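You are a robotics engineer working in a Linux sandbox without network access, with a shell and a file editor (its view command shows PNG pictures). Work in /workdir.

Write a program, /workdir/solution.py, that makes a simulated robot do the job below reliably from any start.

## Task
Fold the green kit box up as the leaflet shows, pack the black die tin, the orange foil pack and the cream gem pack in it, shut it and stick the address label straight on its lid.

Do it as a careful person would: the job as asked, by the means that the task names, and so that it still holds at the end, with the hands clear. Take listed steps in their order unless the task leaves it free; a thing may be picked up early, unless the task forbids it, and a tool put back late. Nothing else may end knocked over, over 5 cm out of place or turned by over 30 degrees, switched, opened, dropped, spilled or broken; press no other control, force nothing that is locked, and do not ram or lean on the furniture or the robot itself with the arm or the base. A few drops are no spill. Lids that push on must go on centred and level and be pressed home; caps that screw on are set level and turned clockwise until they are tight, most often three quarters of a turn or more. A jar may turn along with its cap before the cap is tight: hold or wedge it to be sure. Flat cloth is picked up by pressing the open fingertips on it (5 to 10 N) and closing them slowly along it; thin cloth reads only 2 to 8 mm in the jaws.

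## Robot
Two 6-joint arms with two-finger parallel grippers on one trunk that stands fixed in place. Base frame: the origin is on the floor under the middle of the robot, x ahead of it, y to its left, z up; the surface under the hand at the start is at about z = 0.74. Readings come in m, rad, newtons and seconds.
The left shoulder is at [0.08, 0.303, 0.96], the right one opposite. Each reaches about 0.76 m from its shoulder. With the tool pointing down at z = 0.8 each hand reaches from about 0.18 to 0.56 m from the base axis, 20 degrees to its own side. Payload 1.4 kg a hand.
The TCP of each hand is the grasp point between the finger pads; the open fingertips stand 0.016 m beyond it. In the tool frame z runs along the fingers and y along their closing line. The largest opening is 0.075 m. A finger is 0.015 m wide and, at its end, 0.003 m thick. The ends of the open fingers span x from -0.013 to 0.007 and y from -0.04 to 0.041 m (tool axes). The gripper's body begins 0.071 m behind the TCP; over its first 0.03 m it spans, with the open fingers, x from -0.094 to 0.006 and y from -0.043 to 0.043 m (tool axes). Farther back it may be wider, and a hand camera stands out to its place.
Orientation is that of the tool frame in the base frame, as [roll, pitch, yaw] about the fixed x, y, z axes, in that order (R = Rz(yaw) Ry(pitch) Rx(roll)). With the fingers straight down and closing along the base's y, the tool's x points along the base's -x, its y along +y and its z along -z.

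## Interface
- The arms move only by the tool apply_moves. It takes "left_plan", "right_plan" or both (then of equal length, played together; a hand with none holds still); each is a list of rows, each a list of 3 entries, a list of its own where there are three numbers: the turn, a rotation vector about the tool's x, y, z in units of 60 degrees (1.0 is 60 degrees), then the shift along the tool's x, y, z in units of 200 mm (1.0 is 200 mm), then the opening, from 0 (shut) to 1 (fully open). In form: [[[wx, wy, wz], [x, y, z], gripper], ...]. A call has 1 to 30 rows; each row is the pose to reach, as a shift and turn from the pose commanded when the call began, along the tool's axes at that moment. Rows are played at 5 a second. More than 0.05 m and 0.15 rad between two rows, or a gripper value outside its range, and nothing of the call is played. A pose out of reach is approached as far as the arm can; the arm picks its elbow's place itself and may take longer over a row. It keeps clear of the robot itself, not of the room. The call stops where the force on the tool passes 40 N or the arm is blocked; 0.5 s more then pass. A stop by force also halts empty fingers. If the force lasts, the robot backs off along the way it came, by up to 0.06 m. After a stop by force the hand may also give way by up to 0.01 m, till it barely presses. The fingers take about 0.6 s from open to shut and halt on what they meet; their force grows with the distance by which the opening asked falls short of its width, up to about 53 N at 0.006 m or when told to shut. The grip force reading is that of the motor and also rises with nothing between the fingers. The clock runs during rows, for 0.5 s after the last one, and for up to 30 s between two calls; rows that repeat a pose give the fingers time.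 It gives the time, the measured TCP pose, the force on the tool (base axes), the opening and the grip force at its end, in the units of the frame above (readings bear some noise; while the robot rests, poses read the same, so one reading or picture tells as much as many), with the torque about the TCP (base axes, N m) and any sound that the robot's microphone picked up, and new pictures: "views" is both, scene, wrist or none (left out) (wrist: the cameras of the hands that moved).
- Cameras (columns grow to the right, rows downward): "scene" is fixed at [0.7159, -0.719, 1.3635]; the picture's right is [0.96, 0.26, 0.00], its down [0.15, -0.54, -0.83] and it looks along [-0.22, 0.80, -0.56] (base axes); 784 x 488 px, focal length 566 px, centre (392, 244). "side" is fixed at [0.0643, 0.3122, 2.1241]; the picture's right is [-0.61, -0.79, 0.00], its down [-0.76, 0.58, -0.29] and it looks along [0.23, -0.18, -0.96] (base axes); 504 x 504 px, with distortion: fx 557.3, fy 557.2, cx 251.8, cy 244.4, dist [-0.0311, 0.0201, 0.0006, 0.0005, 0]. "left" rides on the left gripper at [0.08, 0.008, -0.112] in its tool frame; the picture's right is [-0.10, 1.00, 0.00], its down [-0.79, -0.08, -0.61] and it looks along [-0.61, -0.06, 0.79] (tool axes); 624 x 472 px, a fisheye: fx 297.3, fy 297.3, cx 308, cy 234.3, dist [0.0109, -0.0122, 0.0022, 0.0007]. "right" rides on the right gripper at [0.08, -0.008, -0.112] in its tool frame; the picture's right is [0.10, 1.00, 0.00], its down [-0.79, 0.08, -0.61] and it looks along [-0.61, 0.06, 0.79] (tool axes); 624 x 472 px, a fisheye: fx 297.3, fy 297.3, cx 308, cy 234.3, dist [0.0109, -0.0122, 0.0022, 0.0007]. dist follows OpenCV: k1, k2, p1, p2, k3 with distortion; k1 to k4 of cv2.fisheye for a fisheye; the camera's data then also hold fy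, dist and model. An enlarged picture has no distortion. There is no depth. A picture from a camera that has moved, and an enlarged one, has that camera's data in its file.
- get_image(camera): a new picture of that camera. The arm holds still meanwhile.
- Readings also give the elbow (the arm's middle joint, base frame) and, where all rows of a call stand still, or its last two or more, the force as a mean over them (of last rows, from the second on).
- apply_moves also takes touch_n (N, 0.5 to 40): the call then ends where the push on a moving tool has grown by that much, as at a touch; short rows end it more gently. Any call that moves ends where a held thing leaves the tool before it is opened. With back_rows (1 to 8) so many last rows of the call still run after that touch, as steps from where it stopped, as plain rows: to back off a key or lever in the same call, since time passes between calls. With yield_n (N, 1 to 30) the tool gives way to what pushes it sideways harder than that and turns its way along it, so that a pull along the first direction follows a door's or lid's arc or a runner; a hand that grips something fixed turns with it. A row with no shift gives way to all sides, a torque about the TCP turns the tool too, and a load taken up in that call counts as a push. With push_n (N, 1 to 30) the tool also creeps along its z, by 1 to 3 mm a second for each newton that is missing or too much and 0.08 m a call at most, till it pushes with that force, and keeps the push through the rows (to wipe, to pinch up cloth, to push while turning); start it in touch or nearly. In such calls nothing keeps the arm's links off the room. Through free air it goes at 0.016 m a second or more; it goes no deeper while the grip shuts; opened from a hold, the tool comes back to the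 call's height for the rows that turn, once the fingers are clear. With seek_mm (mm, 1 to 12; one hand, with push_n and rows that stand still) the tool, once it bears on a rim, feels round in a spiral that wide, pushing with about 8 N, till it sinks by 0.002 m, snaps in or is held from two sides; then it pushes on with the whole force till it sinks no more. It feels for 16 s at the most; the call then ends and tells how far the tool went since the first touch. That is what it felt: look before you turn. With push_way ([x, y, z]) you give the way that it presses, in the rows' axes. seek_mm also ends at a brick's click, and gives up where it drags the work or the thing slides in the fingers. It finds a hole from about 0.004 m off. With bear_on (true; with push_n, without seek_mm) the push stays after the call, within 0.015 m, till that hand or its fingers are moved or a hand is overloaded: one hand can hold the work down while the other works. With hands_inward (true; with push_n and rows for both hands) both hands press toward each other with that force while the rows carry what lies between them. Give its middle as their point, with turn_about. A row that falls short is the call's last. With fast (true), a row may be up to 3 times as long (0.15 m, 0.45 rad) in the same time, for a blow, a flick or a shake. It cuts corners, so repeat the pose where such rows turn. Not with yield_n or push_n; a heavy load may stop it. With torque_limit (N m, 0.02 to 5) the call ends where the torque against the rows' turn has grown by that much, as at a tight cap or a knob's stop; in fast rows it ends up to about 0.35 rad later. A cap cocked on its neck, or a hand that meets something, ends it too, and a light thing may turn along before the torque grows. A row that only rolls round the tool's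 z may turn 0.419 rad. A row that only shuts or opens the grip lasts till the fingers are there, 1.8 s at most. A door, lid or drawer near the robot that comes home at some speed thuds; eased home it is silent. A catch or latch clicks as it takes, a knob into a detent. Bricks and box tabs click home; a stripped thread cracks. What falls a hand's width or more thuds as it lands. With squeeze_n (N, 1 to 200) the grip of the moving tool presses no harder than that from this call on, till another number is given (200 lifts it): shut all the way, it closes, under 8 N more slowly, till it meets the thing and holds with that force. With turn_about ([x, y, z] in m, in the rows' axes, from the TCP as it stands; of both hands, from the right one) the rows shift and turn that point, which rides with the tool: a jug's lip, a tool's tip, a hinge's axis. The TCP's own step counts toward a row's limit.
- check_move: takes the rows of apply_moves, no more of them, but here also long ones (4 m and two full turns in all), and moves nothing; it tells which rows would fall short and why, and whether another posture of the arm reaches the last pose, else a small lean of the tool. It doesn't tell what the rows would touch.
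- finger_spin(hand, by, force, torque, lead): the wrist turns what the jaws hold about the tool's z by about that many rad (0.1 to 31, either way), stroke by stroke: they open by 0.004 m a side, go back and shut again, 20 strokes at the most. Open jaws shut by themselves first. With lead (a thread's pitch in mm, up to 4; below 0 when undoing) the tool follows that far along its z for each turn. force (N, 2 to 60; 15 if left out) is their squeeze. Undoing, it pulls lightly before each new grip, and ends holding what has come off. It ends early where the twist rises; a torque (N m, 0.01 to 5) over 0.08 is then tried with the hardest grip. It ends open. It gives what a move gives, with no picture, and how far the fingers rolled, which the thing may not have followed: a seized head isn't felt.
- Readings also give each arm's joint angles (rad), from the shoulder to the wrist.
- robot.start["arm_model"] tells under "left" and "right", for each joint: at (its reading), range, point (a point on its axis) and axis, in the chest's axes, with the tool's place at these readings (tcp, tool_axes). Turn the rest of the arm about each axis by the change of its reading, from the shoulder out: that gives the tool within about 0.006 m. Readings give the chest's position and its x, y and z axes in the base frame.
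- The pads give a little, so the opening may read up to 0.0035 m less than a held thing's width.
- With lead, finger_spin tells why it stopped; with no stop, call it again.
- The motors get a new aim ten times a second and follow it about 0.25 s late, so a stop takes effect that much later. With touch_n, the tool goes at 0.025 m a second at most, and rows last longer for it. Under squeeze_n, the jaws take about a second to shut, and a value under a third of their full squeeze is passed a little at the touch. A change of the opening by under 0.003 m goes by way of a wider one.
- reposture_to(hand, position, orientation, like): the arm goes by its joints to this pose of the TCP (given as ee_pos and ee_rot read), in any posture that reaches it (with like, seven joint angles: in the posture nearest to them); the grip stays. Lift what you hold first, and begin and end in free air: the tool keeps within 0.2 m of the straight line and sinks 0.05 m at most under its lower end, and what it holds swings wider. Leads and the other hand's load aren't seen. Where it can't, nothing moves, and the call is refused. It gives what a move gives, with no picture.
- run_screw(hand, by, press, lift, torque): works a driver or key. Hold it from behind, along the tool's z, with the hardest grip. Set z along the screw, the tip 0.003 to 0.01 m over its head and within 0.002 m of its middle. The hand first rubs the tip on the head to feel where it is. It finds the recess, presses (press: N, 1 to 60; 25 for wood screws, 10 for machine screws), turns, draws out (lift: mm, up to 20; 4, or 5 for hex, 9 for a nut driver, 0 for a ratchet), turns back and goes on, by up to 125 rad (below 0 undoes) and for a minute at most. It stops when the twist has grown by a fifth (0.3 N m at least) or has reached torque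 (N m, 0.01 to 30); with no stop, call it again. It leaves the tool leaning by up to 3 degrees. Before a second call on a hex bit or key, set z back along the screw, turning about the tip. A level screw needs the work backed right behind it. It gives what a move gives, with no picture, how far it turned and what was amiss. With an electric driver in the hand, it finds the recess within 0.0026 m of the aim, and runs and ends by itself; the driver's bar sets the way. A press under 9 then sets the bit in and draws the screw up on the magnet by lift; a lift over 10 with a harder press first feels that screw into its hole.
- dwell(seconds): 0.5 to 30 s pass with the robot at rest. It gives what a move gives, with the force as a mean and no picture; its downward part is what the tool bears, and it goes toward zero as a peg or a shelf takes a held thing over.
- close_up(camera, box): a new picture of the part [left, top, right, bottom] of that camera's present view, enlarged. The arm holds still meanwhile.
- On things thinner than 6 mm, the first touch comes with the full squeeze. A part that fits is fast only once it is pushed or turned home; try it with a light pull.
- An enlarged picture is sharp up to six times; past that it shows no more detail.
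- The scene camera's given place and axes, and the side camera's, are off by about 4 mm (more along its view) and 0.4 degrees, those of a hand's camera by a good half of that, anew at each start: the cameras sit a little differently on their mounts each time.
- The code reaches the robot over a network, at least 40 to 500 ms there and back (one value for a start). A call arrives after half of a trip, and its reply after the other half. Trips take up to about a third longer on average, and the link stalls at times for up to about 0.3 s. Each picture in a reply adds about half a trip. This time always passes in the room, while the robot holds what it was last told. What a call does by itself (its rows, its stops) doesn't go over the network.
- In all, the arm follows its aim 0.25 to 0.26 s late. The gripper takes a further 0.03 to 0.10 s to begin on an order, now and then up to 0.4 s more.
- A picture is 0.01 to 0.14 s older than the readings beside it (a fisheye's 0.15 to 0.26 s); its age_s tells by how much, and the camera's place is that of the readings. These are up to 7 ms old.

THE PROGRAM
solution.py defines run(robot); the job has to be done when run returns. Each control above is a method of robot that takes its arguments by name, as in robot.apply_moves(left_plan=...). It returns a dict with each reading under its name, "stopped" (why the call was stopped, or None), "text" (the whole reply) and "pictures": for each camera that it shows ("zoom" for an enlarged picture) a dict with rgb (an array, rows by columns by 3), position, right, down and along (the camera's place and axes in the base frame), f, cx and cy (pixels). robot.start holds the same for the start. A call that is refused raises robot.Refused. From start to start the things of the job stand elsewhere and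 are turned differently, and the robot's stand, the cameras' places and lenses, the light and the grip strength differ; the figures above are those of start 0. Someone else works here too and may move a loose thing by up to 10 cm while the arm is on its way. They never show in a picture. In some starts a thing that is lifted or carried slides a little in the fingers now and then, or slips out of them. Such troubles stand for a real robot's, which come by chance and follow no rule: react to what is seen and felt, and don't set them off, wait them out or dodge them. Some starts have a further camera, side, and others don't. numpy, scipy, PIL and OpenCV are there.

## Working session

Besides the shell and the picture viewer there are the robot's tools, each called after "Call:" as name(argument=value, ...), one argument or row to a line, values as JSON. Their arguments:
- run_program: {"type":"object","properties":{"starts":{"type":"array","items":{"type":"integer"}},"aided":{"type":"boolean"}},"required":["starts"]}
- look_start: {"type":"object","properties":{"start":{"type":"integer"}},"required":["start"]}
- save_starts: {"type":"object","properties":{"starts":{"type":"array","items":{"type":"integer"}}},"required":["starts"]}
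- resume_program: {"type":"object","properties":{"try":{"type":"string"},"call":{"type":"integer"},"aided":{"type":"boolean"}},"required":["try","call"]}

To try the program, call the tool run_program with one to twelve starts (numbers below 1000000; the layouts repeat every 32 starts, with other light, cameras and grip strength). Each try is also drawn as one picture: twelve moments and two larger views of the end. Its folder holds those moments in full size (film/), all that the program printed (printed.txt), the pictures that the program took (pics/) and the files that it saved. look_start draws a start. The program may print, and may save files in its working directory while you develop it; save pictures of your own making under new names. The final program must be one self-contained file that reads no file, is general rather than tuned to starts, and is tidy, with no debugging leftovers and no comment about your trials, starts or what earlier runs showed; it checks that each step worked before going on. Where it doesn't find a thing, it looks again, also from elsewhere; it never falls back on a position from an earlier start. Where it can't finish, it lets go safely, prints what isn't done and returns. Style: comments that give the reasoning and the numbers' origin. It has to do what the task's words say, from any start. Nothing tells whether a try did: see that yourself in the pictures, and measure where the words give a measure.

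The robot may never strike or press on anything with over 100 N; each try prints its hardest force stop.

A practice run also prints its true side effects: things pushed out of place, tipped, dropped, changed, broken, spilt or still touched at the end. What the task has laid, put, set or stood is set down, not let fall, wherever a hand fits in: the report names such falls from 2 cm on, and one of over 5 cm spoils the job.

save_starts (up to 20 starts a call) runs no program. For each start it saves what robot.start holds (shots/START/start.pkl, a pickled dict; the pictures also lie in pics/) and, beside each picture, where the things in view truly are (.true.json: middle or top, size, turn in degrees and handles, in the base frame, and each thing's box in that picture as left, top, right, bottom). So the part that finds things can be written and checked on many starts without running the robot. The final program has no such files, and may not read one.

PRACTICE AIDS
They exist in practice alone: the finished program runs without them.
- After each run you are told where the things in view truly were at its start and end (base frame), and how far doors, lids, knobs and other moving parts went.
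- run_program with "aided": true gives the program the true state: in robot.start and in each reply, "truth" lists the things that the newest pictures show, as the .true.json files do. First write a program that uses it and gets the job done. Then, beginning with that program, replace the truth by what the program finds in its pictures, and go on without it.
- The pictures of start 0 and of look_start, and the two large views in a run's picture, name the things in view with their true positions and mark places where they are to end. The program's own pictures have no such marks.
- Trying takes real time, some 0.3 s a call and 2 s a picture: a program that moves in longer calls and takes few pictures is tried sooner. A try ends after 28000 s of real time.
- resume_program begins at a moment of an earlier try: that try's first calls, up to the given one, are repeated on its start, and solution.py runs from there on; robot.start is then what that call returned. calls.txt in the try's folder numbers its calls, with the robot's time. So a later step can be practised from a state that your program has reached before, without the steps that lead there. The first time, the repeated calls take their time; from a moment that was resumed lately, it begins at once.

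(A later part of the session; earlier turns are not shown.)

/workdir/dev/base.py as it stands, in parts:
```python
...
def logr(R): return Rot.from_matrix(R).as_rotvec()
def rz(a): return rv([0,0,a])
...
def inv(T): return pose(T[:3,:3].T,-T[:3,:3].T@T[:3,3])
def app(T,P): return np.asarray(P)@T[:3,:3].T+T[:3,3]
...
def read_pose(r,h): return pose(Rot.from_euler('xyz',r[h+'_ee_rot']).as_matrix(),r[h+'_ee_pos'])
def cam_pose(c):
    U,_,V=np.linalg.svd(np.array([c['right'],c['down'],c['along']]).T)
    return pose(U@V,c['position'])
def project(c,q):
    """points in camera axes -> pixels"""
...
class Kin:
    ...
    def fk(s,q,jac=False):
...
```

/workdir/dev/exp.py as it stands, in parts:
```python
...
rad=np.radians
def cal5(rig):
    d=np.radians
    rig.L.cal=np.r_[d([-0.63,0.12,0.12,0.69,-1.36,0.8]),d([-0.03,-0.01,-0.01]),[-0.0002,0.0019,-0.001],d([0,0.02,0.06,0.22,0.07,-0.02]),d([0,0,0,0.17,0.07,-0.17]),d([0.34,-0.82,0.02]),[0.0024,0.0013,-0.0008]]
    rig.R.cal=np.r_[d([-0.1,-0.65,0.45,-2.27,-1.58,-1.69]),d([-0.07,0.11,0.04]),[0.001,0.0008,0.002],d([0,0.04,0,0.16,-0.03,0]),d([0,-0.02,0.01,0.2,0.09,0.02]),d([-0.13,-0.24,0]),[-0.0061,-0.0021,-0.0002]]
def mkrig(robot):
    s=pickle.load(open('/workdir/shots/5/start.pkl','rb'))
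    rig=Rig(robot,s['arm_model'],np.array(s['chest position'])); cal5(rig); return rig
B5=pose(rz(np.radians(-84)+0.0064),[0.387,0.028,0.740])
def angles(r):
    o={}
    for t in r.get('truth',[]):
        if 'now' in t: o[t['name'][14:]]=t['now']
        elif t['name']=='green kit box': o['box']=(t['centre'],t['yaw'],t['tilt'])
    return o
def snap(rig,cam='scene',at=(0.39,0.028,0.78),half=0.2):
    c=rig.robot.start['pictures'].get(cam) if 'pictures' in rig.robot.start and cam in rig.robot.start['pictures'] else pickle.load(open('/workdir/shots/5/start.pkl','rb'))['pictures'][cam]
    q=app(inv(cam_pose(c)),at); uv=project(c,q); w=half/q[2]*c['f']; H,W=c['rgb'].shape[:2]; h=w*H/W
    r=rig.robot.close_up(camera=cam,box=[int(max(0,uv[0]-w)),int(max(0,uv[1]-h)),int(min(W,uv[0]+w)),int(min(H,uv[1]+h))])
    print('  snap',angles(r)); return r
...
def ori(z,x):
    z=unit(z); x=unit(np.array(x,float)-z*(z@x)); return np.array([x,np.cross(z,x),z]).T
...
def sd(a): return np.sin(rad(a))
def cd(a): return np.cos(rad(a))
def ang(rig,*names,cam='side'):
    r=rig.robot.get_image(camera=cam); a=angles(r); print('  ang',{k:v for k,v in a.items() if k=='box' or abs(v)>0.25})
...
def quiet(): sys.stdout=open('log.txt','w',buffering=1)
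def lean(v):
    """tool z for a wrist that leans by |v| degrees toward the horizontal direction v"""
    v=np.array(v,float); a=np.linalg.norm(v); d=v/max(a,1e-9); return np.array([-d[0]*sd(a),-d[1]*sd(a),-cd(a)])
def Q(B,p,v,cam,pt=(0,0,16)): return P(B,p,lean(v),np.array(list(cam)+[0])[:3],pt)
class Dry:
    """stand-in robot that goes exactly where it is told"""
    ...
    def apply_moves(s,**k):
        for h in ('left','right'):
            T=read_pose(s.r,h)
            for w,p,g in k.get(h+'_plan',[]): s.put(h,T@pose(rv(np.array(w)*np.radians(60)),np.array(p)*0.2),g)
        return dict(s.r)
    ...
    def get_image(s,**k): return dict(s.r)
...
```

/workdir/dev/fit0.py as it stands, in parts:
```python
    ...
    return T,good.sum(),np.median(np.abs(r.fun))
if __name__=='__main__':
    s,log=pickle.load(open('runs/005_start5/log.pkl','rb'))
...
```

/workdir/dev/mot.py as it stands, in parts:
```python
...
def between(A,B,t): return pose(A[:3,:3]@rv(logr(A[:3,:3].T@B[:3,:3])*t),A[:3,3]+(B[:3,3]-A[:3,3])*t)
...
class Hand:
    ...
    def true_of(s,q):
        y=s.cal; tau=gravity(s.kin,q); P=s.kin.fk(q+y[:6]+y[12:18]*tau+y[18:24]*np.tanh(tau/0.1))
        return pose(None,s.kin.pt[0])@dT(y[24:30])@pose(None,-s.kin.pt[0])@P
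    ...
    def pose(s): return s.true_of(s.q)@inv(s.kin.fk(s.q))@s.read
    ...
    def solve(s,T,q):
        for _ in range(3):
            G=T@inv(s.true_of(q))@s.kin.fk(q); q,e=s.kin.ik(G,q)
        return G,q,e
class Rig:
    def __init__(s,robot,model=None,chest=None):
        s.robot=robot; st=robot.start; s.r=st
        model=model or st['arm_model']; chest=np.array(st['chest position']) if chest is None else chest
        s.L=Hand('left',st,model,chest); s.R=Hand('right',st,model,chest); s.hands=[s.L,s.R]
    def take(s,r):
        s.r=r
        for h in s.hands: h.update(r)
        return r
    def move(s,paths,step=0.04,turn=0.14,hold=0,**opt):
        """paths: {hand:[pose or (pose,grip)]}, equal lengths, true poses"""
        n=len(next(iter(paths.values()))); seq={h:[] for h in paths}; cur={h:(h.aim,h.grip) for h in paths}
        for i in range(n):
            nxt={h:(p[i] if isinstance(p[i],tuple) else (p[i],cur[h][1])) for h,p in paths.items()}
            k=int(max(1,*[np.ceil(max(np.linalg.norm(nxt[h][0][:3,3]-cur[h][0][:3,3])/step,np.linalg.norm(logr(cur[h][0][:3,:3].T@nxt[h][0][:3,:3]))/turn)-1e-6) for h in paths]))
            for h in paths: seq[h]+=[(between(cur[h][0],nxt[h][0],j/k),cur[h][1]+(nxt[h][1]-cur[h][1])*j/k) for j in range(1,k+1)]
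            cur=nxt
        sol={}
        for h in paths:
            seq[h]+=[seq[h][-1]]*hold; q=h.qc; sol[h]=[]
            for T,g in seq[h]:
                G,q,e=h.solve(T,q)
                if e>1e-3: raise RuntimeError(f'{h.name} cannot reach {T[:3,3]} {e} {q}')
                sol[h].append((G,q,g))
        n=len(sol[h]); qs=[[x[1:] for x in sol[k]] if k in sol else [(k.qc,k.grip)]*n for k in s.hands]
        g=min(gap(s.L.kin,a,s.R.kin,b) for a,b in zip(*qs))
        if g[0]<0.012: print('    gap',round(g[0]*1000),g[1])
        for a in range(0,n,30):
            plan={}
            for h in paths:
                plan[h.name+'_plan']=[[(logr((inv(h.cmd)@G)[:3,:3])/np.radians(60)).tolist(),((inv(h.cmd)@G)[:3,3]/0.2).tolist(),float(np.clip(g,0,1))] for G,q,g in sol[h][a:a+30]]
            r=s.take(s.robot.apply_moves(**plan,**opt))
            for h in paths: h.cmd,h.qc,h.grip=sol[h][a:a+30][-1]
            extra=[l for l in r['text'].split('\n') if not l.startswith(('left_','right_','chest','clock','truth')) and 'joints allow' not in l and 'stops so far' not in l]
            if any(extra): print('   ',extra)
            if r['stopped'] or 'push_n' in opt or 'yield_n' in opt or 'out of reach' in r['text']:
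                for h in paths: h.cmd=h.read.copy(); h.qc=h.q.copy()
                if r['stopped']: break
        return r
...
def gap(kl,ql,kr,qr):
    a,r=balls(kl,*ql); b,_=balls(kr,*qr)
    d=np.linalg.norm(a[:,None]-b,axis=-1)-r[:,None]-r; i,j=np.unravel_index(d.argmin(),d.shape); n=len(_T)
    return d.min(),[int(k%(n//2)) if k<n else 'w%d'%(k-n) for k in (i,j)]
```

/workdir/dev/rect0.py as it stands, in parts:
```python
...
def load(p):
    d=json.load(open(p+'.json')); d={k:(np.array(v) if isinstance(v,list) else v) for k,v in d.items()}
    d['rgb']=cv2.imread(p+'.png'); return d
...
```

```bash
cd /workdir; d=$(ls -d runs/*|tail -1); cat $d/log.txt; cat > dev/stiff.py <<'E'
import sys; sys.path.insert(0,'/workdir/dev')
from exp import *
rig=mkrig(Dry()); D=pickle.load(open(sys.argv[1],'rb'))
for n,h in (('right',rig.R),('left',rig.L)):
    X=[];Y=[]
    for i,(hn,qc,q,F,t,st) in enumerate(d for d in D if d[0]==n):
        T,J,_=h.kin.fk(q,True); tau=-J.T@np.r_[F,t]; X.append(qc-q); Y.append(tau)
        if n=='right' and i<20: print(((qc-q)*1000).round(),tau.round(2),F,((app(inv(B5)@h.true_of(q),[0,0,.016]))*1000).round(1))
    X=np.array(X);Y=np.array(Y)
    for j in range(6):
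        k=np.polyfit(X[:,j],Y[:,j],1); print(n,j,k,np.std(Y[:,j]-np.polyval(k,X[:,j])).round(3),Y[:,j].std().round(2))
E
python dev/stiff.py $d/stiff.pkl
```

```text
    ["right hand out of reach, approached as far as the arm can: row 2 (row 2: the arm would meet the robot's body; short by 0.022 m and 0.0 rad)"]
    ["right hand out of reach, approached as far as the arm can: row 2 (row 2: the arm would meet the robot's body; short by 0.007 m and 0.0 rad)"]
    ["right hand out of reach, approached as far as the arm can: row 1 (row 1: the arm would meet the robot's body; short by 0.004 m and 0.0 rad)"]
    ["right hand out of reach, approached as far as the arm can: row 1 (row 1: the arm would meet the robot's body; short by 0.004 m and 0.0 rad)"]
    ["right hand out of reach, approached as far as the arm can: row 1 (row 1: the arm would meet the robot's body; short by 0.004 m and 0.0 rad)"]
    ["right hand out of reach, approached as far as the arm can: row 1 (row 1: the arm would meet the robot's body; short by 0.003 m and 0.0 rad)"]
    ["right hand out of reach, approached as far as the arm can: row 1 (row 1: the arm would meet the robot's body; short by 0.004 m and 0.0 rad)"]
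    ["right hand out of reach, approached as far as the arm can: row 1 (row 1: the arm would meet the robot's body; short by 0.003 m and 0.0 rad)"]
    ["right hand out of reach, approached as far as the arm can: row 1 (row 1: the arm would meet the robot's body; short by 0.005 m and 0.0 rad)"]
    ["right hand out of reach, approached as far as the arm can: row 1 (row 1: the arm would meet the robot's body; short by 0.006 m and 0.0 rad)"]
    ["right hand out of reach, approached as far as the arm can: row 1 (row 1: the arm would meet the robot's body; short by 0.004 m and 0.0 rad)"]
    ["right hand out of reach, approached as far as the arm can: row 1 (row 1: the arm would meet the robot's body; short by 0.007 m and 0.0 rad)"]
    ["right hand out of reach, approached as far as the arm can: row 1 (row 1: the arm would meet the robot's body; short by 0.006 m and 0.0 rad)"]
    ["right hand out of reach, approached as far as the arm can: row 1 (row 1: the arm would meet the robot's body; short by 0.006 m and 0.0 rad)"]
    ["right hand out of reach, approached as far as the arm can: row 1 (row 1: the arm would meet the robot's body; short by 0.021 m and 0.0 rad)"]
    ["right hand out of reach, approached as far as the arm can: row 1 (row 1: the arm would meet the robot's body; short by 0.023 m and 0.0 rad)"]
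    ["right hand out of reach, approached as far as the arm can: row 1 (row 1: the arm would meet the robot's body; short by 0.02 m and 0.0 rad)"]
    ["right hand out of reach, approached as far as the arm can: row 1 (row 1: the arm would meet the robot's body; short by 0.023 m and 0.0 rad)"]
    ['stopped in row 2 (right hand): the force on the tool passed its limit at 44 N (the readings are from after the stop); the commanded pose is now the measured one']
    ['stopped in row 3 (right hand): the force on the tool passed its limit at 46 N (the readings are from after the stop); the commanded pose is now the measured one']
    ['stopped in row 2 (right hand): the force on the tool passed its limit at 43 N (the readings are from after the stop); the commanded pose is now the measured one']
    ['stopped in row 3 (right hand): the force on the tool passed its limit at 46 N (the readings are from after the stop); the commanded pose is now the measured one']
    ["right hand out of reach, approached as far as the arm can: row 4 (row 4: the arm would meet the robot's body; short by 0.006 m and 0.017 rad)"]
    ['stopped in row 2 (right hand): the force on the tool passed its limit at 54 N (the readings are from after the stop); the commanded pose is now the measured one']
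    ["left hand out of reach, approached as far as the arm can: row 2 (row 2: the arm would meet the robot's body; short by 0.025 m and 0.0 rad)"]
    ["left hand out of reach, approached as far as the arm can: row 1 (row 1: the arm would meet the robot's body; short by 0.005 m and 0.0 rad)"]
    ["left hand out of reach, approached as far as the arm can: row 1 (row 1: the arm would meet the robot's body; short by 0.004 m and 0.0 rad)"]
    ["left hand out of reach, approached as far as the arm can: row 1 (row 1: the arm would meet the robot's body; short by 0.004 m and 0.0 rad)"]
    ["left hand out of reach, approached as far as the arm can: row 1 (row 1: the arm would meet the robot's body; short by 0.004 m and 0.0 rad)"]
    ["left hand out of reach, approached as far as the arm can: row 1 (row 1: the arm would meet the robot's body; short by 0.005 m and 0.0 rad)"]
    ["left hand out of reach, approached as far as the arm can: row 1 (row 1: the arm would meet the robot's body; short by 0.004 m and 0.0 rad)"]
    ["left hand out of reach, approached as far as the arm can: row 1 (row 1: the arm would meet the robot's body; short by 0.004 m and 0.0 rad)"]
    ["left hand out of reach, approached as far as the arm can: row 1 (row 1: the arm would meet the robot's body; short by 0.005 m and 0.0 rad)"]
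    ["left hand out of reach, approached as far as the arm can: row 1 (row 1: the arm would meet the robot's body; short by 0.006 m and 0.0 rad)"]
    ["left hand out of reach, approached as far as the arm can: row 1 (row 1: the arm would meet the robot's body; short by 0.006 m and 0.0 rad)"]
    ["left hand out of reach, approached as far as the arm can: row 1 (row 1: the arm would meet the robot's body; short by 0.006 m and 0.0 rad)"]
    ["left hand out of reach, approached as far as the arm can: row 1 (row 1: the arm would meet the robot's body; short by 0.006 m and 0.0 rad)"]
    ["left hand out of reach, approached as far as the arm can: row 1 (row 1: the arm would meet the robot's body; short by 0.005 m and 0.0 rad)"]
    ["left hand out of reach, approached as far as the arm can: row 1 (row 1: the arm would meet the robot's body; short by 0.025 m and 0.0 rad)"]
    ["left hand out of reach, approached as far as the arm can: row 1 (row 1: the arm would meet the robot's body; short by 0.027 m and 0.0 rad)"]
    ["left hand out of reach, approached as far as the arm can: row 1 (row 1: the arm would meet the robot's body; short by 0.025 m and 0.0 rad)"]
    ["left hand out of reach, approached as far as the arm can: row 1 (row 1: the arm would meet the robot's body; short by 0.028 m and 0.0 rad)"]
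    ["left hand out of reach, approached as far as the arm can: row 1 (row 1: the arm would meet the robot's body; short by 0.012 m and 0.0 rad)"]
    ["left hand out of reach, approached as far as the arm can: row 1 (row 1: the arm would meet the robot's body; short by 0.005 m and 0.0 rad)"]
    ["left hand out of reach, approached as far as the arm can: row 1 (row 1: the arm would meet the robot's body; short by 0.004 m and 0.0 rad)"]
    ["left hand out of reach, approached as far as the arm can: row 1 (row 1: the arm would meet the robot's body; short by 0.004 m and 0.0 rad)"]
    ["left hand out of reach, approached as far as the arm can: row 1 (row 1: the arm would meet the robot's body; short by 0.004 m and 0.0 rad)"]
    ["left hand out of reach, approached as far as the arm can: row 1 (row 1: the arm would meet the robot's body; short by 0.004 m and 0.0 rad)"]
    ["left hand out of reach, approached as far as the arm can: row 1 (row 1: the arm would meet the robot's body; short by 0.005 m and 0.0 rad)"]
    ["left hand out of reach, approached as far as the arm can: row 1 (row 1: the arm would meet the robot's body; short by 0.004 m and 0.0 rad)"]
    ["left hand out of reach, approached as far as the arm can: row 1 (row 1: the arm would meet the robot's body; short by 0.006 m and 0.0 rad)"]
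    ["left hand out of reach, approached as far as the arm can: row 1 (row 1: the arm would meet the robot's body; short by 0.005 m and 0.0 rad)"]
    ["left hand out of reach, approached as far as the arm can: row 1 (row 1: the arm would meet the robot's body; short by 0.006 m and 0.0 rad)"]
    ["left hand out of reach, approached as far as the arm can: row 1 (row 1: the arm would meet the robot's body; short by 0.006 m and 0.0 rad)"]
    ["left hand out of reach, approached as far as the arm can: row 1 (row 1: the arm would meet the robot's body; short by 0.006 m and 0.0 rad)"]
    ["left hand out of reach, approached as far as the arm can: row 1 (row 1: the arm would meet the robot's body; short by 0.006 m and 0.0 rad)"]
    ["left hand out of reach, approached as far as the arm can: row 1 (row 1: the arm would meet the robot's body; short by 0.037 m and 0.017 rad)"]
    ["left hand out of reach, approached as far as the arm can: row 1 (row 1: the arm would meet the robot's body; short by 0.037 m and 0.017 rad)"]
    ["left hand out of reach, approached as far as the arm can: row 1 (row 1: the arm would meet the robot's body; short by 0.036 m and 0.017 rad)"]
    ["left hand out of reach, approached as far as the arm can: row 1 (row 1: the arm would meet the robot's body; short by 0.037 m and 0.017 rad)"]
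[-2.  8. -4. -8. -3.  4.] [ 0.02  0.29  0.15 -0.05  0.13 -0.08] [ 0.  -0.1  1.4] [  41.  -162.    60.5]
[0. 0. 0. 0. 0. 0.] [-0.13 -0.02 -0.3  -0.19  0.1  -0.03] [-0.8 -0.4  0.6] [  40.6 -161.    37.6]
[0. 0. 0. 0. 0. 0.] [-0.31  0.06 -0.62 -0.37  0.27 -0.01] [-1.9 -1.   1.6] [  40.8 -161.4   35.8]
[0. 0. 0. 0. 0. 0.] [-0.25  0.08 -0.59 -0.38  0.28 -0.03] [-1.7 -1.1  1.7] [  40.8 -161.4   35.8]
[0. 0. 0. 0. 0. 0.] [-0.11  0.2  -0.48 -0.35  0.25 -0.05] [-1.4 -1.3  2.1] [  40.8 -161.4   35.8]
[0. 0. 0. 0. 0. 0.] [ 0.01 -0.15 -0.53 -0.28  0.03  0.03] [-0.8 -1.3  0.4] [  40.8 -161.4   35.8]
[0. 0. 0. 0. 0. 0.] [-0.33  0.16 -0.4  -0.29  0.28 -0.02] [-1.5 -0.5  1.7] [  40.8 -161.4   35.8]
[0. 0. 0. 0. 0. 0.] [-0.32  0.15 -0.28 -0.22  0.27 -0.06] [-1.3 -0.1  1.4] [  40.6 -161.    36. ]
[0. 0. 0. 0. 0. 0.] [-0.34 -0.07 -0.6  -0.35  0.23 -0.02] [-1.7 -0.6  1. ] [  40.6 -161.    36. ]
[0. 0. 0. 0. 0. 0.] [-0.18  0.18 -0.29 -0.23  0.22 -0.04] [-1.1 -0.6  1.6] [  40.6 -161.    36. ]
[0. 0. 0. 0. 0. 0.] [-0.47  0.2  -0.17 -0.16  0.33 -0.06] [-1.4  0.5  1.4] [  40.6 -161.    36. ]
[0. 0. 0. 0. 0. 0.] [ 0.12  0.37  0.2   0.01  0.12 -0.07] [ 0.2 -0.3  1.5] [  40.8 -161.3   35.4]
[0. 0. 0. 0. 0. 0.] [-0.18  0.34 -0.16 -0.19  0.27 -0.05] [-1.  -0.5  2.1] [  40.8 -161.3   35.4]
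[0. 0. 0. 0. 0. 0.] [ 0.16  0.05 -0.37 -0.24  0.04  0.02] [-0.4 -1.6  1.1] [  40.8 -161.3   35.4]
[0. 0. 0. 0. 0. 0.] [ 0.02  0.12 -0.25 -0.17  0.12 -0.03] [-0.6 -0.9  1.1] [  40.8 -161.3   35.4]
[0. 0. 0. 0. 0. 0.] [ 0.2  -0.01 -0.28 -0.2  -0.03 -0.  ] [-0.1 -1.3  0.7] [  40.8 -161.3   35.4]
[0. 0. 0. 0. 0. 0.] [-0.07  0.36  0.11 -0.04  0.21 -0.05] [-0.3 -0.1  1.6] [  40.8 -161.3   35.4]
[0. 0. 0. 0. 0. 0.] [-0.28  0.11 -0.39 -0.26  0.28 -0.03] [-1.4 -0.5  1.4] [  40.8 -161.3   35.4]
[0. 0. 0. 0. 0. 0.] [-0.37  0.03 -0.31 -0.21  0.24 -0.03] [-1.3  0.1  0.9] [  40.8 -161.3   35.4]
[  1.   1. -11.  17.   1.   4.] [ 0.04 -0.56 -0.47 -0.03 -0.25  0.05] [ 0.   0.  -2.2] [  40.3 -160.   118.5]
right 0 [100.884  -0.042] 0.707 0.76
right 1 [304.4386   0.9994] 1.649 3.48
right 2 [42.9717  0.5583] 1.441 1.48
right 3 [14.8059 -0.1903] 0.422 0.51
right 4 [17.2961  0.0262] 0.234 0.3
right 5 [ 6.7025 -0.0042] 0.049 0.06
left 0 [180.9441   0.0295] 0.446 0.64
left 1 [345.7824   0.4821] 1.194 3.75
left 2 [160.4831   0.1737] 1.054 1.34
left 3 [12.1414 -0.0322] 0.307 0.37
left 4 [8.0458 0.0418] 0.134 0.15
left 5 [10.9765 -0.0273] 0.043 0.06
```

```bash
cd /workdir; d=$(ls -d runs/*|tail -1); cat > dev/stiff.py <<'E'
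import sys; sys.path.insert(0,'/workdir/dev')
from exp import *
rig=mkrig(Dry()); D=pickle.load(open(sys.argv[1],'rb'))
for n,h in (('right',rig.R),('left',rig.L)):
    X=[];Y=[]
    for i,(hn,qc,q,F,t,st) in enumerate(d for d in D if d[0]==n):
        if np.abs(qc-q).max()<1e-6: continue
        T,J,_=h.kin.fk(q,True); tau=-J.T@np.r_[F,t]; X.append(qc-q); Y.append(tau)
        if n=='left': print(((qc-q)*1000).round(),tau.round(2),F,((app(inv(B5)@h.true_of(q),[0,0,.016]))*1000).round(1),((app(inv(B5)@h.true_of(qc),[0,0,.016]))*1000).round(1))
    X=np.array(X);Y=np.array(Y)
    for j in range(6):
        k=np.polyfit(X[:,j],Y[:,j],1); print(n,j,k,np.std(Y[:,j]-np.polyval(k,X[:,j])).round(3),Y[:,j].std().round(2))
E
python dev/stiff.py $d/stiff.pkl
```

```text
right 0 [136.9552   0.2889] 0.644 0.81
right 1 [310.627    0.8218] 1.376 4.05
right 2 [38.5591  0.766 ] 1.622 1.66
right 3 [15.7593 -0.1424] 0.534 0.64
right 4 [17.2898  0.0104] 0.185 0.31
right 5 [7.0123 0.0046] 0.053 0.07
[ 4.  1. -4.  1. -3.  3.] [ 0.01  0.81  0.9   0.32  0.21 -0.13] [ 0.5 -0.8  3. ] [ -41.5 -159.5   59.3] [ -40. -160.   60.]
[ 9. -1. -2.  1.  3.  7.] [ 0.16 -0.48 -0.28  0.05 -0.31  0.09] [ 0.9 -0.3 -2.4] [ -41.7 -158.3  119.4] [ -40. -160.  120.]
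[ 5.  7. -2. -4.  6. -2.] [ 0.03  0.31  0.34  0.01 -0.11  0.03] [ 0.3 -0.2  1.5] [-121.1 -160.2   60.7] [-120. -160.   60.]
[ -5. -11.   5.  10.   1.  -1.] [ 0.17 -0.65 -0.45  0.28  0.06  0.05] [ 1.4 -0.2 -3.6] [-116.4 -160.1  118.4] [-120. -160.  120.]
[  2.  -9.  18. -11.  -2.   6.] [ 0.28  0.95  0.69  0.17 -0.08  0.  ] [0.5 0.5 2.1] [-181.3  172.5   59.9] [-180.  170.   60.]
[  1. -13.  22. -12.  -2.   6.] [-0.13  0.95  1.25  0.63  0.04 -0.  ] [ 2.6 -0.6  1.1] [-180.5  173.3   14.3] [-180.  170.   15.]
[-3. -2.  7. -9. -4.  4.] [ 0.17  0.49  0.86  0.48 -0.11  0.01] [2.2 0.  0.2] [-179.6  170.1    5.4] [-180.  170.    5.]
[  1.   2.   8. -15.  -2.   4.] [ 0.42  1.52 -1.05 -1.2  -0.04  0.07] [-7.1  2.   6.5] [-181.1  170.4    3.8] [-180.  170.    2.]
[ -1.   6.   8. -18.  -2.   4.] [ 0.26  2.97  0.65 -0.39  0.04  0.03] [-3.9  1.2  8.4] [-180.2  170.2    3.7] [-180.  170.   -0.]
[  2.   9.   9. -22.   3.   4.] [-0.07  5.08  2.41  0.31  0.23 -0.06] [-2.   0.2 12.2] [-180.2  170.3    3.1] [-180.  170.   -2.]
[  2.  15.   8. -27.   5.   4.] [ 0.44  6.64  2.28 -0.27  0.14 -0.03] [-5.6  1.8 17.5] [-179.9  169.9    2.3] [-180.  170.   -5.]
[  2.  23.   8. -36.   7.   4.] [ 1.06  9.19  3.3  -0.25  0.07  0.  ] [-7.1  3.4 24. ] [-179.8  169.1    1.1] [-180.  170.   -9.]
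[  4.  28.   9. -45.  10.   4.] [ 1.47 11.58  3.6  -0.61  0.14  0.05] [-11.1   5.   30.9] [-180.3  168.6   -1. ] [-180.  170.  -13.]
[  8.  28.  12. -62. -18.  22.] [ 2.87 11.31  3.15 -0.97 -0.54  0.29] [-11.6   8.2  30.8] [-178.6  168.2   -1.8] [-170.  170.  -13.]
[  1.  28.   8. -30.  47. -14.] [ 0.82 10.88  4.34  0.12  0.52 -0.13] [-7.   2.9 27.6] [-181.3  169.7    0.9] [-190.  170.  -13.]
[  9.  31.   7. -42.  24.   4.] [ 2.3  10.75  3.13 -0.75 -0.03  0.1 ] [-10.9   6.8  29.1] [-180.   169.1    0.4] [-180.  170.  -13.]
[  6.  32.   9. -84.  24.  -0.] [ 1.75 11.39  2.99 -1.28  0.16  0.01] [-12.6   5.7  31.2] [-180.5  169.7   -1.2] [-180.  180.  -13.]
[ 7. 27.  8. -4. 11.  7.] [ 2.08 10.54  4.58  0.52 -0.16  0.06] [-5.3  5.4 26.3] [-179.4  168.5    1.2] [-180.  160.  -13.]
[  5.  28.   9. -45.  12.   4.] [ 1.17 11.6   3.45 -0.73  0.24 -0.01] [-11.8   4.4  31.2] [-180.4  168.6   -0.9] [-180.  170.  -13.]
[ 1. -4.  0. -3.  9.  4.] [ 0.14 -0.76  0.34  0.47 -0.05  0.01] [ 3.  -0.1 -2.9] [-179.5  168.3   13.3] [-180.  170.   15.]
[ 1.  3. -2.  1.  5.  6.] [-0.02 -0.42 -1.23 -0.81  0.07  0.06] [-3.6  0.7  0.6] [-169.7  169.7   15.8] [-170.  170.   15.]
[-1. -4.  7. -3. -2. -3.] [-0.13  0.35  0.26  0.09  0.04 -0.05] [ 0.2 -0.4  0.7] [-179.6  171.3   15.1] [-180.  170.   15.]
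[-1.  6. -3.  1. -4. -5.] [ 0.13 -0.27 -1.27 -0.85 -0.04 -0.  ] [-4.3  0.8  1. ] [-180.1  180.6   17. ] [-180.  180.   15.]
[ 2.  3. -9.  1. -3.  0.] [ 0.06 -1.19 -0.79 -0.12 -0.1   0.03] [ 0.   0.1 -2.8] [-182.1  168.1  118.4] [-180.  170.  120.]
left 0 [149.5438   0.258 ] 0.661 0.84
left 1 [323.9115   1.1613] 1.747 4.98
left 2 [124.7738   0.6687] 1.588 1.8
left 3 [14.58    0.0808] 0.457 0.57
left 4 [10.3812 -0.0393] 0.153 0.2
left 5 [ 9.7654 -0.0086] 0.054 0.08
```

```bash
cd /workdir
cat > dev/mot2.py <<'E'
from mot import *
STIFF=np.array([370,370,370,19,16,12.])
TIP=np.array([0,0,0.016])
class Goal:
    def __init__(s,T,grip=None,force=(0,0,0),at=TIP): s.T=T; s.grip=grip; s.force=np.array(force,float); s.at=np.array(at,float)
    def toward(s,o,t): 
        at=s.at if not o.force.any() else o.at if not s.force.any() else s.at+(o.at-s.at)*t
        return Goal(between(s.T,o.T,t),s.grip+(o.grip-s.grip)*t,s.force+(o.force-s.force)*t,at)
    def shifted(s,d): return Goal(pose(None,d)@s.T,s.grip,s.force,s.at)
    def but(s,**k):
        g=Goal(s.T,s.grip,s.force,s.at)
        for a,b in k.items(): setattr(g,a,b if a=='grip' else np.array(b,float))
        return g
def apart(A,B): return np.linalg.norm(A[:3,3]-B[:3,3]),np.linalg.norm(logr(A[:3,:3].T@B[:3,:3]))
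class Rig2(Rig):
    def __init__(s,*a):
        super().__init__(*a)
        for h in s.hands: h.goal=None
    def command(s,h,g,q):
        G,q,e=h.solve(g.T,q)
        if e>1e-3: raise RuntimeError(f'{h.name} cannot reach {g.T[:3,3]} {e:.3f} {q}')
        if g.force.any():
            F,J,_=h.kin.fk(q,True); G=h.kin.fk(q+J.T@np.r_[g.force,np.cross(F[:3,:3]@g.at,g.force)]/STIFF)
        return G,q,g
    def go(s,paths,step=0.04,turn=0.13,hold=0,**opt):
        n=max(len(p) for p in paths.values()); sol={}
        for h in paths: sol[h]=[(h.cmd,h.qc,h.goal or Goal(h.aim,h.grip))]
        for i in range(n):
            cur={h:sol[h][-1] for h in paths}; nxt={h:p[min(i,len(p)-1)] for h,p in paths.items()}
            nxt={h:g if g.grip is not None else g.but(grip=cur[h][2].grip) for h,g in nxt.items()}
            d=np.max([apart(cur[h][2].T,nxt[h].T) for h in paths],0); k=max(1,int(np.ceil(max(d[0]/step,d[1]/turn)-1e-6)))
            while True:
                part={h:[cur[h]] for h in paths}
                for h in paths:
                    for j in range(1,k+1): part[h].append(s.command(h,cur[h][2].toward(nxt[h],j/k),part[h][-1][1]))
                d=np.max([apart(a[0],b[0]) for p in part.values() for a,b in zip(p,p[1:])],0)
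                if d[0]<0.049 and d[1]<0.148: break
                k+=1
                if k>80: raise RuntimeError('jump')
            for h in paths: sol[h]+=part[h][1:]
        for h in paths: sol[h]=sol[h][1:]+sol[h][-1:]*hold
        n=len(sol[h]); qs=[[(x[1],x[2].grip) for x in sol[k]] if k in sol else [(k.qc,k.grip)]*n for k in s.hands]
        g=min((gap(s.L.kin,a,s.R.kin,b) for a,b in zip(*qs)),key=lambda x:x[0])
        if g[0]<0.012: print('    gap',round(g[0]*1000),g[1])
        for a in range(0,n,30):
            plan={}
            for h in paths:
                plan[h.name+'_plan']=[[(logr((inv(h.cmd)@G)[:3,:3])/np.radians(60)).tolist(),((inv(h.cmd)@G)[:3,3]/0.2).tolist(),float(np.clip(g.grip,0,1))] for G,q,g in sol[h][a:a+30]]
            r=s.take(s.robot.apply_moves(**plan,**opt))
            for h in paths: h.cmd,h.qc,h.goal=sol[h][a:a+30][-1]; h.grip=h.goal.grip
            extra=[l[:200] for l in r['text'].split('\n') if not l.startswith(('left_','right_','chest','clock','truth')) and 'joints allow' not in l and 'stops so far' not in l]
            if any(extra): print('   ',extra)
            if r['stopped'] or 'out of reach' in r['text']:
                for h in paths: h.cmd=h.read.copy(); h.qc=h.q.copy(); h.goal=None
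                if r['stopped']: break
        return r
    def repost(s,h,g):
        r=super().repost(h,g.T); h.goal=None; return r
E
cat > dev/exp2.py <<'E'
from exp import *
from mot2 import *
def mkrig(robot):
    if not isinstance(robot,Dry): quiet()
    s=pickle.load(open('/workdir/shots/5/start.pkl','rb'))
    rig=Rig2(robot,s['arm_model'],np.array(s['chest position'])); cal5(rig); return rig
def G(B,p,v,cam,w=0,pt=(0,0,16),f=(0,0,0)): return Goal(Q(B,p,v,cam,pt),w/75,B[:3,:3]@np.array(f,float),np.array(pt)/1000)
def where(h,B): 
    at=h.goal.at if h.goal else TIP
    return app(inv(B)@h.pose,at)*1000
def rep(rig,h,B,msg=''):
    g=h.goal or Goal(h.pose)
    print(msg,h.name,'t',rig.r['clock'],'tip',where(h,B).round(1),'goal',(app(inv(B)@g.T,g.at)*1000).round(1),'rot',np.degrees(B[:3,:3].T@logr(h.pose[:3,:3]@g.T[:3,:3].T)).round(1),'F',(B[:3,:3].T@h.force).round(1),'w',h.width)
def hold(B,s,p,f=0,l=42): return G(B,p,(s*l,0),(0,-1),0,f=(0,0,-f))
def press(rig,h,B,p,f=25,l=42):
    s=1 if h.name=='right' else -1
    rig.go({h:[hold(B,s,(*p,16),l=l)]}); rig.go({h:[hold(B,s,(*p,4),l=l),hold(B,s,(*p,3),f/2,l=l),hold(B,s,(*p,2),f,l=l)]},step=0.005); rep(rig,h,B,'press')
class Panel:
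    def __init__(s,B,hinge,out,length,cam,side=(0,0)): s.B=B; s.hinge=np.array(hinge,float); s.out=np.array(out,float); s.n=length; s.cam=cam; s.side=np.array(side,float)
    def at(s,th,r,l=10,dz=0,side=0,w=32,fr=0,ft=0):
        v=s.out*l+s.side*side; sg=np.sign(ori(lean(v),np.r_[s.cam,0])[:2,1]@s.out)
        e=np.r_[s.out*cd(th),sd(th)]; t=np.r_[-s.out*sd(th),cd(th)]
        return G(s.B,np.r_[s.hinge,dz]+e*r,v,s.cam,w,(0,sg*(w/2+1),16),t*ft-e*fr)
def catch(rig,h,p,l=10,f=9,gap=6):
    rig.go({h:[p.at(0,p.n+gap,l,12)]})
    rig.go({h:[p.at(0,p.n+gap,l,0,ft=-4)]},step=0.005); z=where(h,p.B)[2]; rep(rig,h,p.B,'table')
    rig.go({h:[p.at(0,p.n+1,l,z,fr=2),p.at(0,p.n,l,z,fr=f/2+1),p.at(0,p.n,l,z,fr=f,ft=-1)]}); rep(rig,h,p.B,'edge')
    return z
def truebox(rig,cam):
    a=angles(rig.robot.get_image(camera=cam)); print('  ang',{k:v for k,v in a.items() if k=='box' or abs(v)>0.25})
    if 'box' not in a: return B5
    return pose(rz(rad(a['box'][1])),[*a['box'][0][:2],0.74])
E
cat > solution.py <<'E'
import sys
sys.path.insert(0,'/workdir/dev')
from exp2 import *
def run(robot):
    rig=mkrig(robot); L,R=rig.L,rig.R; B=B5
    F=Panel(B,(-45,-61.5),(0,-1),69.4,(-1,0),(-1,0))
    rig.repost(R,hold(B,1,(40,35,120))); rig.repost(L,F.at(0,70,0,150))
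    rig.go({R:[hold(B,1,(40,35,20))],L:[F.at(0,76,dz=20)]}); press(rig,R,B,(40,35))
    z=catch(rig,L,F)
    rig.go({L:[F.at(t,F.n,dz=z,fr=9,ft=t/40) for t in (8,16,24,36)]+[F.at(48,F.n,fr=6,ft=1.5,side=5),F.at(60,64,fr=2,ft=2,side=12),F.at(75,55,side=20,ft=2),F.at(90,48,side=25,ft=2.5)]+[F.at(t,45,side=25,ft=3) for t in range(105,166,15)]}); rep(rig,L,B); ang(rig,cam='left')
    rig.go({L:[F.at(170,45,side=25,dz=2,ft=10)]},step=0.004,hold=3); rep(rig,L,B); ang(rig,cam='left')
    rig.go({L:[F.at(t,48,side=25) for t in range(160,60,-15)]+[F.at(70,120,side=25)]}); B=truebox(rig,'left')
    rig.go({R:[hold(B,1,(40,35,5)),hold(B,1,(40,35,120)),G(B,(200,60,120),(10,0),(0,-1),32)]})
    rig.go({L:[G(B,(-60,0,140),(-20,0),(0,-1)),hold(B,-1,(-10,95,60))]}); press(rig,L,B,(-10,95))
    E=Panel(B,(95,92),(1,0),57.4,(0,-1))
    z=catch(rig,R,E)
    rig.go({R:[E.at(t,E.n,dz=z,fr=9,ft=t/100) for t in (8,16,24,36)]+[E.at(48,E.n,fr=6,ft=.5),E.at(60,52,l=15,fr=2,ft=1),E.at(75,45,l=20,ft=1),E.at(90,40,l=25,ft=1)]+[E.at(t,38,l=25,ft=1.5) for t in range(105,166,15)]}); rep(rig,R,B); ang(rig,cam='right')
    rig.go({R:[E.at(170,38,l=25,dz=2,ft=8)]},step=0.004,hold=3); rep(rig,R,B); ang(rig,cam='right')
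    rig.go({R:[E.at(t,42,l=25) for t in range(160,60,-15)]+[E.at(70,100,l=25)]}); B=truebox(rig,'right')
    rig.go({L:[hold(B,-1,(-10,95,5)),hold(B,-1,(-10,95,30)),hold(B,-1,(50,0,30))],R:[G(B,(230,0,80),(10,0),(0,-1),32)]}); press(rig,L,B,(50,0))
    W=Panel(B,(172,0),(1,0),69.2,(0,-1))
    z=catch(rig,R,W); ang(rig,cam='right')
    rig.go({R:[W.at(t,W.n,dz=z,fr=9,ft=t/100) for t in (8,16,24,36,48)]}); rep(rig,R,B); ang(rig,cam='right')
    snap(rig)
if __name__=='__main__': run(Dry())
E
python solution.py | grep gap
```

```text
    gap -12 [1, 0]
    gap -9 [0, 0]
    gap -13 [1, 0]
```

Call:
run_program(
  starts=[5],
  aided=true,
)

```text
start 5: the program ran to its end; ended at 63 s after 37 calls; force stops 0; side effects: kit box is still touched; picture: runs/022_start5/film.png
truly, at the start (base frame, m): green kit box middle [0.387, 0.028, 0.741], turned -84.0 degrees; black die tin middle [0.506, 0.355, 0.757], turned -84.0 degrees; green kit box inside top [0.391, 0.028, 0.743], turned -84.0 degrees; orange foil pack middle [0.411, 0.351, 0.758], turned -87.0 degrees; cream gem pack middle [0.321, 0.347, 0.757], turned -91.0 degrees; address label middle [0.447, -0.397, 0.815], turned -86.0 degrees; label feeder middle [0.485, -0.394, 0.777], turned -86.0 degrees; green kit box left inner wall middle [0.365, 0.235, 0.741], turned to 0.0 degrees (shut 90.0, open 0.0); green kit box left wall top middle [0.369, 0.198, 0.741], turned to 0.0 degrees (shut 90.0, open 0.0); green kit box left outer wall middle [0.373, 0.16, 0.741], turned to 0.0 degrees (shut 90.0, open 0.0); green kit box left front ear middle [0.28, 0.14, 0.741], turned to -0.0 degrees (shut 90.0, open 0.0); kit goods board middle [0.411, 0.351, 0.744], turned -87.0 degrees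; green kit box left back ear middle [0.469, 0.16, 0.741], turned to 0.0 degrees (shut 90.0, open 0.0); green kit box right inner wall middle [0.409, -0.179, 0.741], turned to 0.0 degrees (shut 90.0, open 0.0); green kit box front wall middle [0.292, 0.018, 0.741], turned to 0.0 degrees (shut 90.0, open 0.0); green kit box right wall top middle [0.405, -0.142, 0.741], turned to 0.0 degrees (shut 90.0, open 0.0)
truly, at the end (base frame, m): green kit box middle [0.389, 0.029, 0.741], turned -85.0 degrees; black die tin middle [0.506, 0.355, 0.757], turned -84.0 degrees; green kit box inside top [0.393, 0.029, 0.743], turned -85.0 degrees; orange foil pack middle [0.411, 0.351, 0.758], turned -87.0 degrees; cream gem pack middle [0.321, 0.347, 0.757], turned -91.0 degrees; address label middle [0.447, -0.397, 0.815], turned -86.0 degrees; green kit box right inner wall middle [0.407, -0.178, 0.742], turned to -0.5 degrees (shut 90.0, open 0.0); green kit box right wall top middle [0.404, -0.141, 0.742], turned to -0.7 degrees (shut 90.0, open 0.0); green kit box right outer wall middle [0.4, -0.104, 0.742], turned to 0.6 degrees (shut 90.0, open 0.0); green kit box front wall middle [0.294, 0.021, 0.742], turned to 0.2 degrees (shut 90.0, open 0.0); green kit box back wall middle [0.485, 0.037, 0.741], turned to 0.0 degrees (shut 90.0, open 0.0); green kit box right front ear middle [0.305, -0.101, 0.742], turned to 0.0 degrees (shut 90.0, open 0.0); green kit box right back ear middle [0.494, -0.085, 0.745], turned to 7.2 degrees (shut 90.0, open 0.0); green kit box left outer wall middle [0.378, 0.162, 0.742], turned to 0.2 degrees (shut 90.0, open 0.0); green kit box left front ear middle [0.285, 0.143, 0.742], turned to 0.0 degrees (shut 90.0, open 0.0); green kit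 box left back ear middle [0.473, 0.159, 0.742], turned to 0.1 degrees (shut 90.0, open 0.0)
truly, parts that move: green kit box left inner wall turns from 90 (shut) to 0 (open) degrees: 0 at the start, 0 to 0 on the way, 0 at the end; green kit box left wall top turns from 90 (shut) to 0 (open) degrees: 0 at the start, -0.1 to 0 on the way, -0.1 at the end; green kit box left outer wall turns from 90 (shut) to 0 (open) degrees: 0 at the start, 0 to 0.3 on the way, 0.2 at the end; green kit box left front ear turns from 90 (shut) to 0 (open) degrees: -0 at the start, -0 to -0 on the way, 0 at the end; green kit box left back ear turns from 90 (shut) to 0 (open) degrees: 0 at the start, 0 to 0.1 on the way, 0.1 at the end; green kit box right inner wall turns from 90 (shut) to 0 (open) degrees: 0 at the start, -0.5 to 0 on the way, -0.5 at the end; green kit box front wall turns from 90 (shut) to 0 (open) degrees: 0 at the start, 0 to 0.2 on the way, 0.2 at the end; green kit box right wall top turns from 90 (shut) to 0 (open) degrees: 0 at the start, -0.7 to 0 on the way, -0.7 at the end
```

```bash
cd /workdir; d=$(ls -d runs/*|tail -1); cat $d/log.txt
```

```text
press right t 8.2 tip [43.6 32.8 -1.2] goal [40. 35.  2.] rot [-0.1 -0.4  0.2] F [ 0.4 -1.7 20.9] w 0.0
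table left t 11.0 tip [ -46.2 -138.5    0.4] goal [ -45.  -136.9   -0. ] rot [-0.6 -0.  -0.1] F [-2.1 -0.8  6.9] w 0.032
edge left t 12.6 tip [ -46.9 -127.2    2.5] goal [ -45.  -130.9    0.4] rot [ 0.6  0.6 -0.1] F [-3.  -6.6  1.1] w 0.0324
 left t 16.4 tip [-50.6 -18.3  11.6] goal [-45.  -18.   11.6] rot [-0.2  0.9  0.3] F [-2.2 -2.3  1.2] w 0.032
  ang {'box': ([0.389, 0.029, 0.741], -85.0, 0), 'left outer wall': 0.3}
 left t 18.8 tip [-54.  -20.9   6. ] goal [-45.  -17.2   9.8] rot [-0.7  1.7  0.3] F [-1.2 -0.9  5. ] w 0.032
  ang {'box': ([0.389, 0.029, 0.741], -85.0, 0), 'left outer wall': 0.3}
  ang {'box': ([0.389, 0.029, 0.741], -85.0, 0)}
press left t 33.7 tip [-14.5  93.8  -0.3] goal [-10.  95.   2.] rot [-0.3  0.9  0.2] F [ 0.5  1.8 20.1] w 0.0
table right t 37.1 tip [158.9  89.8  -0.6] goal [158.4  92.   -0. ] rot [-0.4  0.1  0.2] F [ 2.1 -8.4  3.6] w 0.0324
edge right t 38.6 tip [147.3  89.5   0.2] goal [152.4  92.   -0.6] rot [-0.7  1.2 -0.1] F [ 7.  -9.1  1.5] w 0.0331
    gap -12 [1, 0]
 right t 42.4 tip [59.2 93.5 10.4] goal [58.3 92.   9.8] rot [0.2 0.  0.2] F [ 2.7 -8.1  0.4] w 0.0324
  ang {'box': ([0.389, 0.029, 0.742], -85.0, 0), 'right back ear': 7.2}
    gap -9 [0, 0]
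 right t 44.8 tip [60.4 93.9  3.4] goal [57.6 92.   8.6] rot [ 0.4 -0.6  0.2] F [0.1 6.  2.8] w 0.0324
  ang {'box': ([0.389, 0.029, 0.742], -85.0, 0), 'right back ear': 7.2}
    gap -13 [1, 0]
  ang {'box': ([0.389, 0.029, 0.742], -85.0, 0), 'right back ear': 7.2}
press left t 54.6 tip [45.1 -4.7 -1. ] goal [50.  0.  2.] rot [-0.5  1.  -0.1] F [-1.8 -0.5 23. ] w 0.0
table right t 57.6 tip [248.1   1.5  -0.7] goal [247.2   0.   -0. ] rot [ 0.2  0.1 -0.1] F [ 1.3 -2.8  4.3] w 0.0324
edge right t 59.2 tip [237.2   0.2  -0.2] goal [241.2   0.   -0.7] rot [-0.1  1.5 -0.1] F [ 5.6 -4.5  2.2] w 0.0331
  ang {'box': ([0.389, 0.029, 0.741], -85.0, 0), 'right back ear': 7.2}
 right t 61.8 tip [206.1   1.   46.9] goal [218.3  -0.   50.7] rot [ 0.3  2.9 -0.4] F [ 0.3 -1.2 -2.1] w 0.0324
  ang {'box': ([0.389, 0.029, 0.741], -85.0, 0), 'right inner wall': -0.5, 'right wall top': -0.7, 'right outer wall': 0.6, 'right back ear': 7.2}
  snap {'box': ([0.389, 0.029, 0.741], -85.0, 0), 'right inner wall': -0.5, 'right wall top': -0.7, 'right outer wall': 0.6, 'front wall': 0.2, 'back wall': 0.0, 'right front ear': 0.0, 'right back ear': 7.2, 'left outer wall': 0.2, 'left front ear': 0.0, 'left back ear': 0.1}
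```

```bash
cd /workdir; cat >> dev/exp2.py <<'E'
def zoomtip(rig,h,at=None,half=22):
    c=pickle.load(open('/workdir/shots/5/start.pkl','rb')); X=inv(read_pose(c,h.name))@cam_pose(c['pictures'][h.name])
    u,v=project(c['pictures'][h.name],app(inv(X),h.goal.at if at is None else at))
    r=rig.robot.close_up(camera=h.name,box=[int(u-half*1.32),int(v-half),int(u+half*1.32),int(v+half)])
    print('    zoom',{k:v for k,v in angles(r).items() if k=='box' or abs(v)>0.15})
E
cat > solution.py <<'E'
import sys
sys.path.insert(0,'/workdir/dev')
from exp2 import *
def run(robot):
    rig=mkrig(robot); L,R=rig.L,rig.R; B=B5
    F=Panel(B,(-45,-61.5),(0,-1),69.4,(-1,0),(-1,0))
    rig.repost(R,hold(B,1,(40,35,120))); rig.repost(L,F.at(0,70,0,150))
    rig.go({R:[hold(B,1,(40,35,20))],L:[F.at(0,76,dz=20)]}); press(rig,R,B,(40,35)); zoomtip(rig,R)
    rig.go({L:[F.at(0,75,dz=12)]}); rig.go({L:[F.at(0,73,ft=-4)]},step=0.005); rep(rig,L,B); zoomtip(rig,L); z=where(L,B)[2]
    for f in (3,6,9):
        rig.go({L:[F.at(0,F.n,dz=z,fr=f,ft=-3)]}); rep(rig,L,B); zoomtip(rig,L)
    for t in (0,2,4,6,8,11,14):
        rig.go({L:[F.at(t,F.n,dz=z,fr=6)]}); rep(rig,L,B,t); zoomtip(rig,L)
if __name__=='__main__': run(Dry())
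E
python solution.py | grep gap
```

```text
(no output)
```

Call:
run_program(
  starts=[5],
  aided=true,
)

```text
start 5: the program ran to its end; ended at 31 s after 29 calls; force stops 0; side effects: kit box is still touched; picture: runs/023_start5/film.png
truly, at the start (base frame, m): green kit box middle [0.387, 0.028, 0.741], turned -84.0 degrees; black die tin middle [0.506, 0.355, 0.757], turned -84.0 degrees; green kit box inside top [0.391, 0.028, 0.743], turned -84.0 degrees; orange foil pack middle [0.411, 0.351, 0.758], turned -87.0 degrees; cream gem pack middle [0.321, 0.347, 0.757], turned -91.0 degrees; address label middle [0.447, -0.397, 0.815], turned -86.0 degrees; label feeder middle [0.485, -0.394, 0.777], turned -86.0 degrees; green kit box left inner wall middle [0.365, 0.235, 0.741], turned to 0.0 degrees (shut 90.0, open 0.0); green kit box left wall top middle [0.369, 0.198, 0.741], turned to 0.0 degrees (shut 90.0, open 0.0); green kit box left outer wall middle [0.373, 0.16, 0.741], turned to 0.0 degrees (shut 90.0, open 0.0); green kit box left front ear middle [0.28, 0.14, 0.741], turned to -0.0 degrees (shut 90.0, open 0.0); kit goods board middle [0.411, 0.351, 0.744], turned -87.0 degrees; green kit box left back ear middle [0.469, 0.16, 0.741], turned to 0.0 degrees (shut 90.0, open 0.0); green kit box right inner wall middle [0.409, -0.179, 0.741], turned to 0.0 degrees (shut 90.0, open 0.0); green kit box front wall middle [0.292, 0.018, 0.741], turned to 0.0 degrees (shut 90.0, open 0.0); green kit box right wall top middle [0.405, -0.142, 0.741], turned to 0.0 degrees (shut 90.0, open 0.0)
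truly, at the end (base frame, m): green kit box middle [0.388, 0.028, 0.741], turned -84.0 degrees; black die tin middle [0.506, 0.355, 0.757], turned -84.0 degrees; green kit box inside top [0.392, 0.029, 0.743], turned -84.0 degrees; orange foil pack middle [0.411, 0.351, 0.758], turned -87.0 degrees; cream gem pack middle [0.321, 0.347, 0.757], turned -91.0 degrees; address label middle [0.447, -0.397, 0.815], turned -86.0 degrees; green kit box front wall middle [0.292, 0.019, 0.742], turned to 1.0 degrees (shut 90.0, open 0.0); green kit box back wall middle [0.483, 0.038, 0.741], turned to 0.0 degrees (shut 90.0, open 0.0); green kit box right outer wall middle [0.401, -0.104, 0.741], turned to 0.0 degrees (shut 90.0, open 0.0); green kit box left front ear middle [0.281, 0.141, 0.742], turned to -0.0 degrees (shut 90.0, open 0.0); green kit box right back ear middle [0.494, -0.084, 0.742], turned to 0.0 degrees (shut 90.0, open 0.0); green kit box right wall top middle [0.405, -0.142, 0.742], turned to -0.0 degrees (shut 90.0, open 0.0); green kit box left outer wall middle [0.374, 0.161, 0.742], turned to 0.0 degrees (shut 90.0, open 0.0); green kit box right front ear middle [0.306, -0.103, 0.742], turned to 0.0 degrees (shut 90.0, open 0.0); green kit box right inner wall middle [0.408, -0.179, 0.742], turned to -0.0 degrees (shut 90.0, open 0.0); green kit box lid middle [0.577, 0.047, 0.742], turned to -0.0 degrees (shut 90.0, open 0.0)
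truly, parts that move: green kit box left inner wall turns from 90 (shut) to 0 (open) degrees: 0 at the start, 0 to 0 on the way, 0 at the end; green kit box left wall top turns from 90 (shut) to 0 (open) degrees: 0 at the start, 0 to 0 on the way, 0 at the end; green kit box left outer wall turns from 90 (shut) to 0 (open) degrees: 0 at the start, 0 to 0 on the way, 0 at the end; green kit box left front ear turns from 90 (shut) to 0 (open) degrees: -0 at the start, -0 to -0 on the way, -0 at the end; green kit box left back ear turns from 90 (shut) to 0 (open) degrees: 0 at the start, 0 to 0 on the way, 0 at the end; green kit box right inner wall turns from 90 (shut) to 0 (open) degrees: 0 at the start, 0 to 0 on the way, -0 at the end; green kit box front wall turns from 90 (shut) to 0 (open) degrees: 0 at the start, 0 to 3.6 on the way, 1 at the end; green kit box right wall top turns from 90 (shut) to 0 (open) degrees: 0 at the start, 0 to 0 on the way, -0 at the end
```

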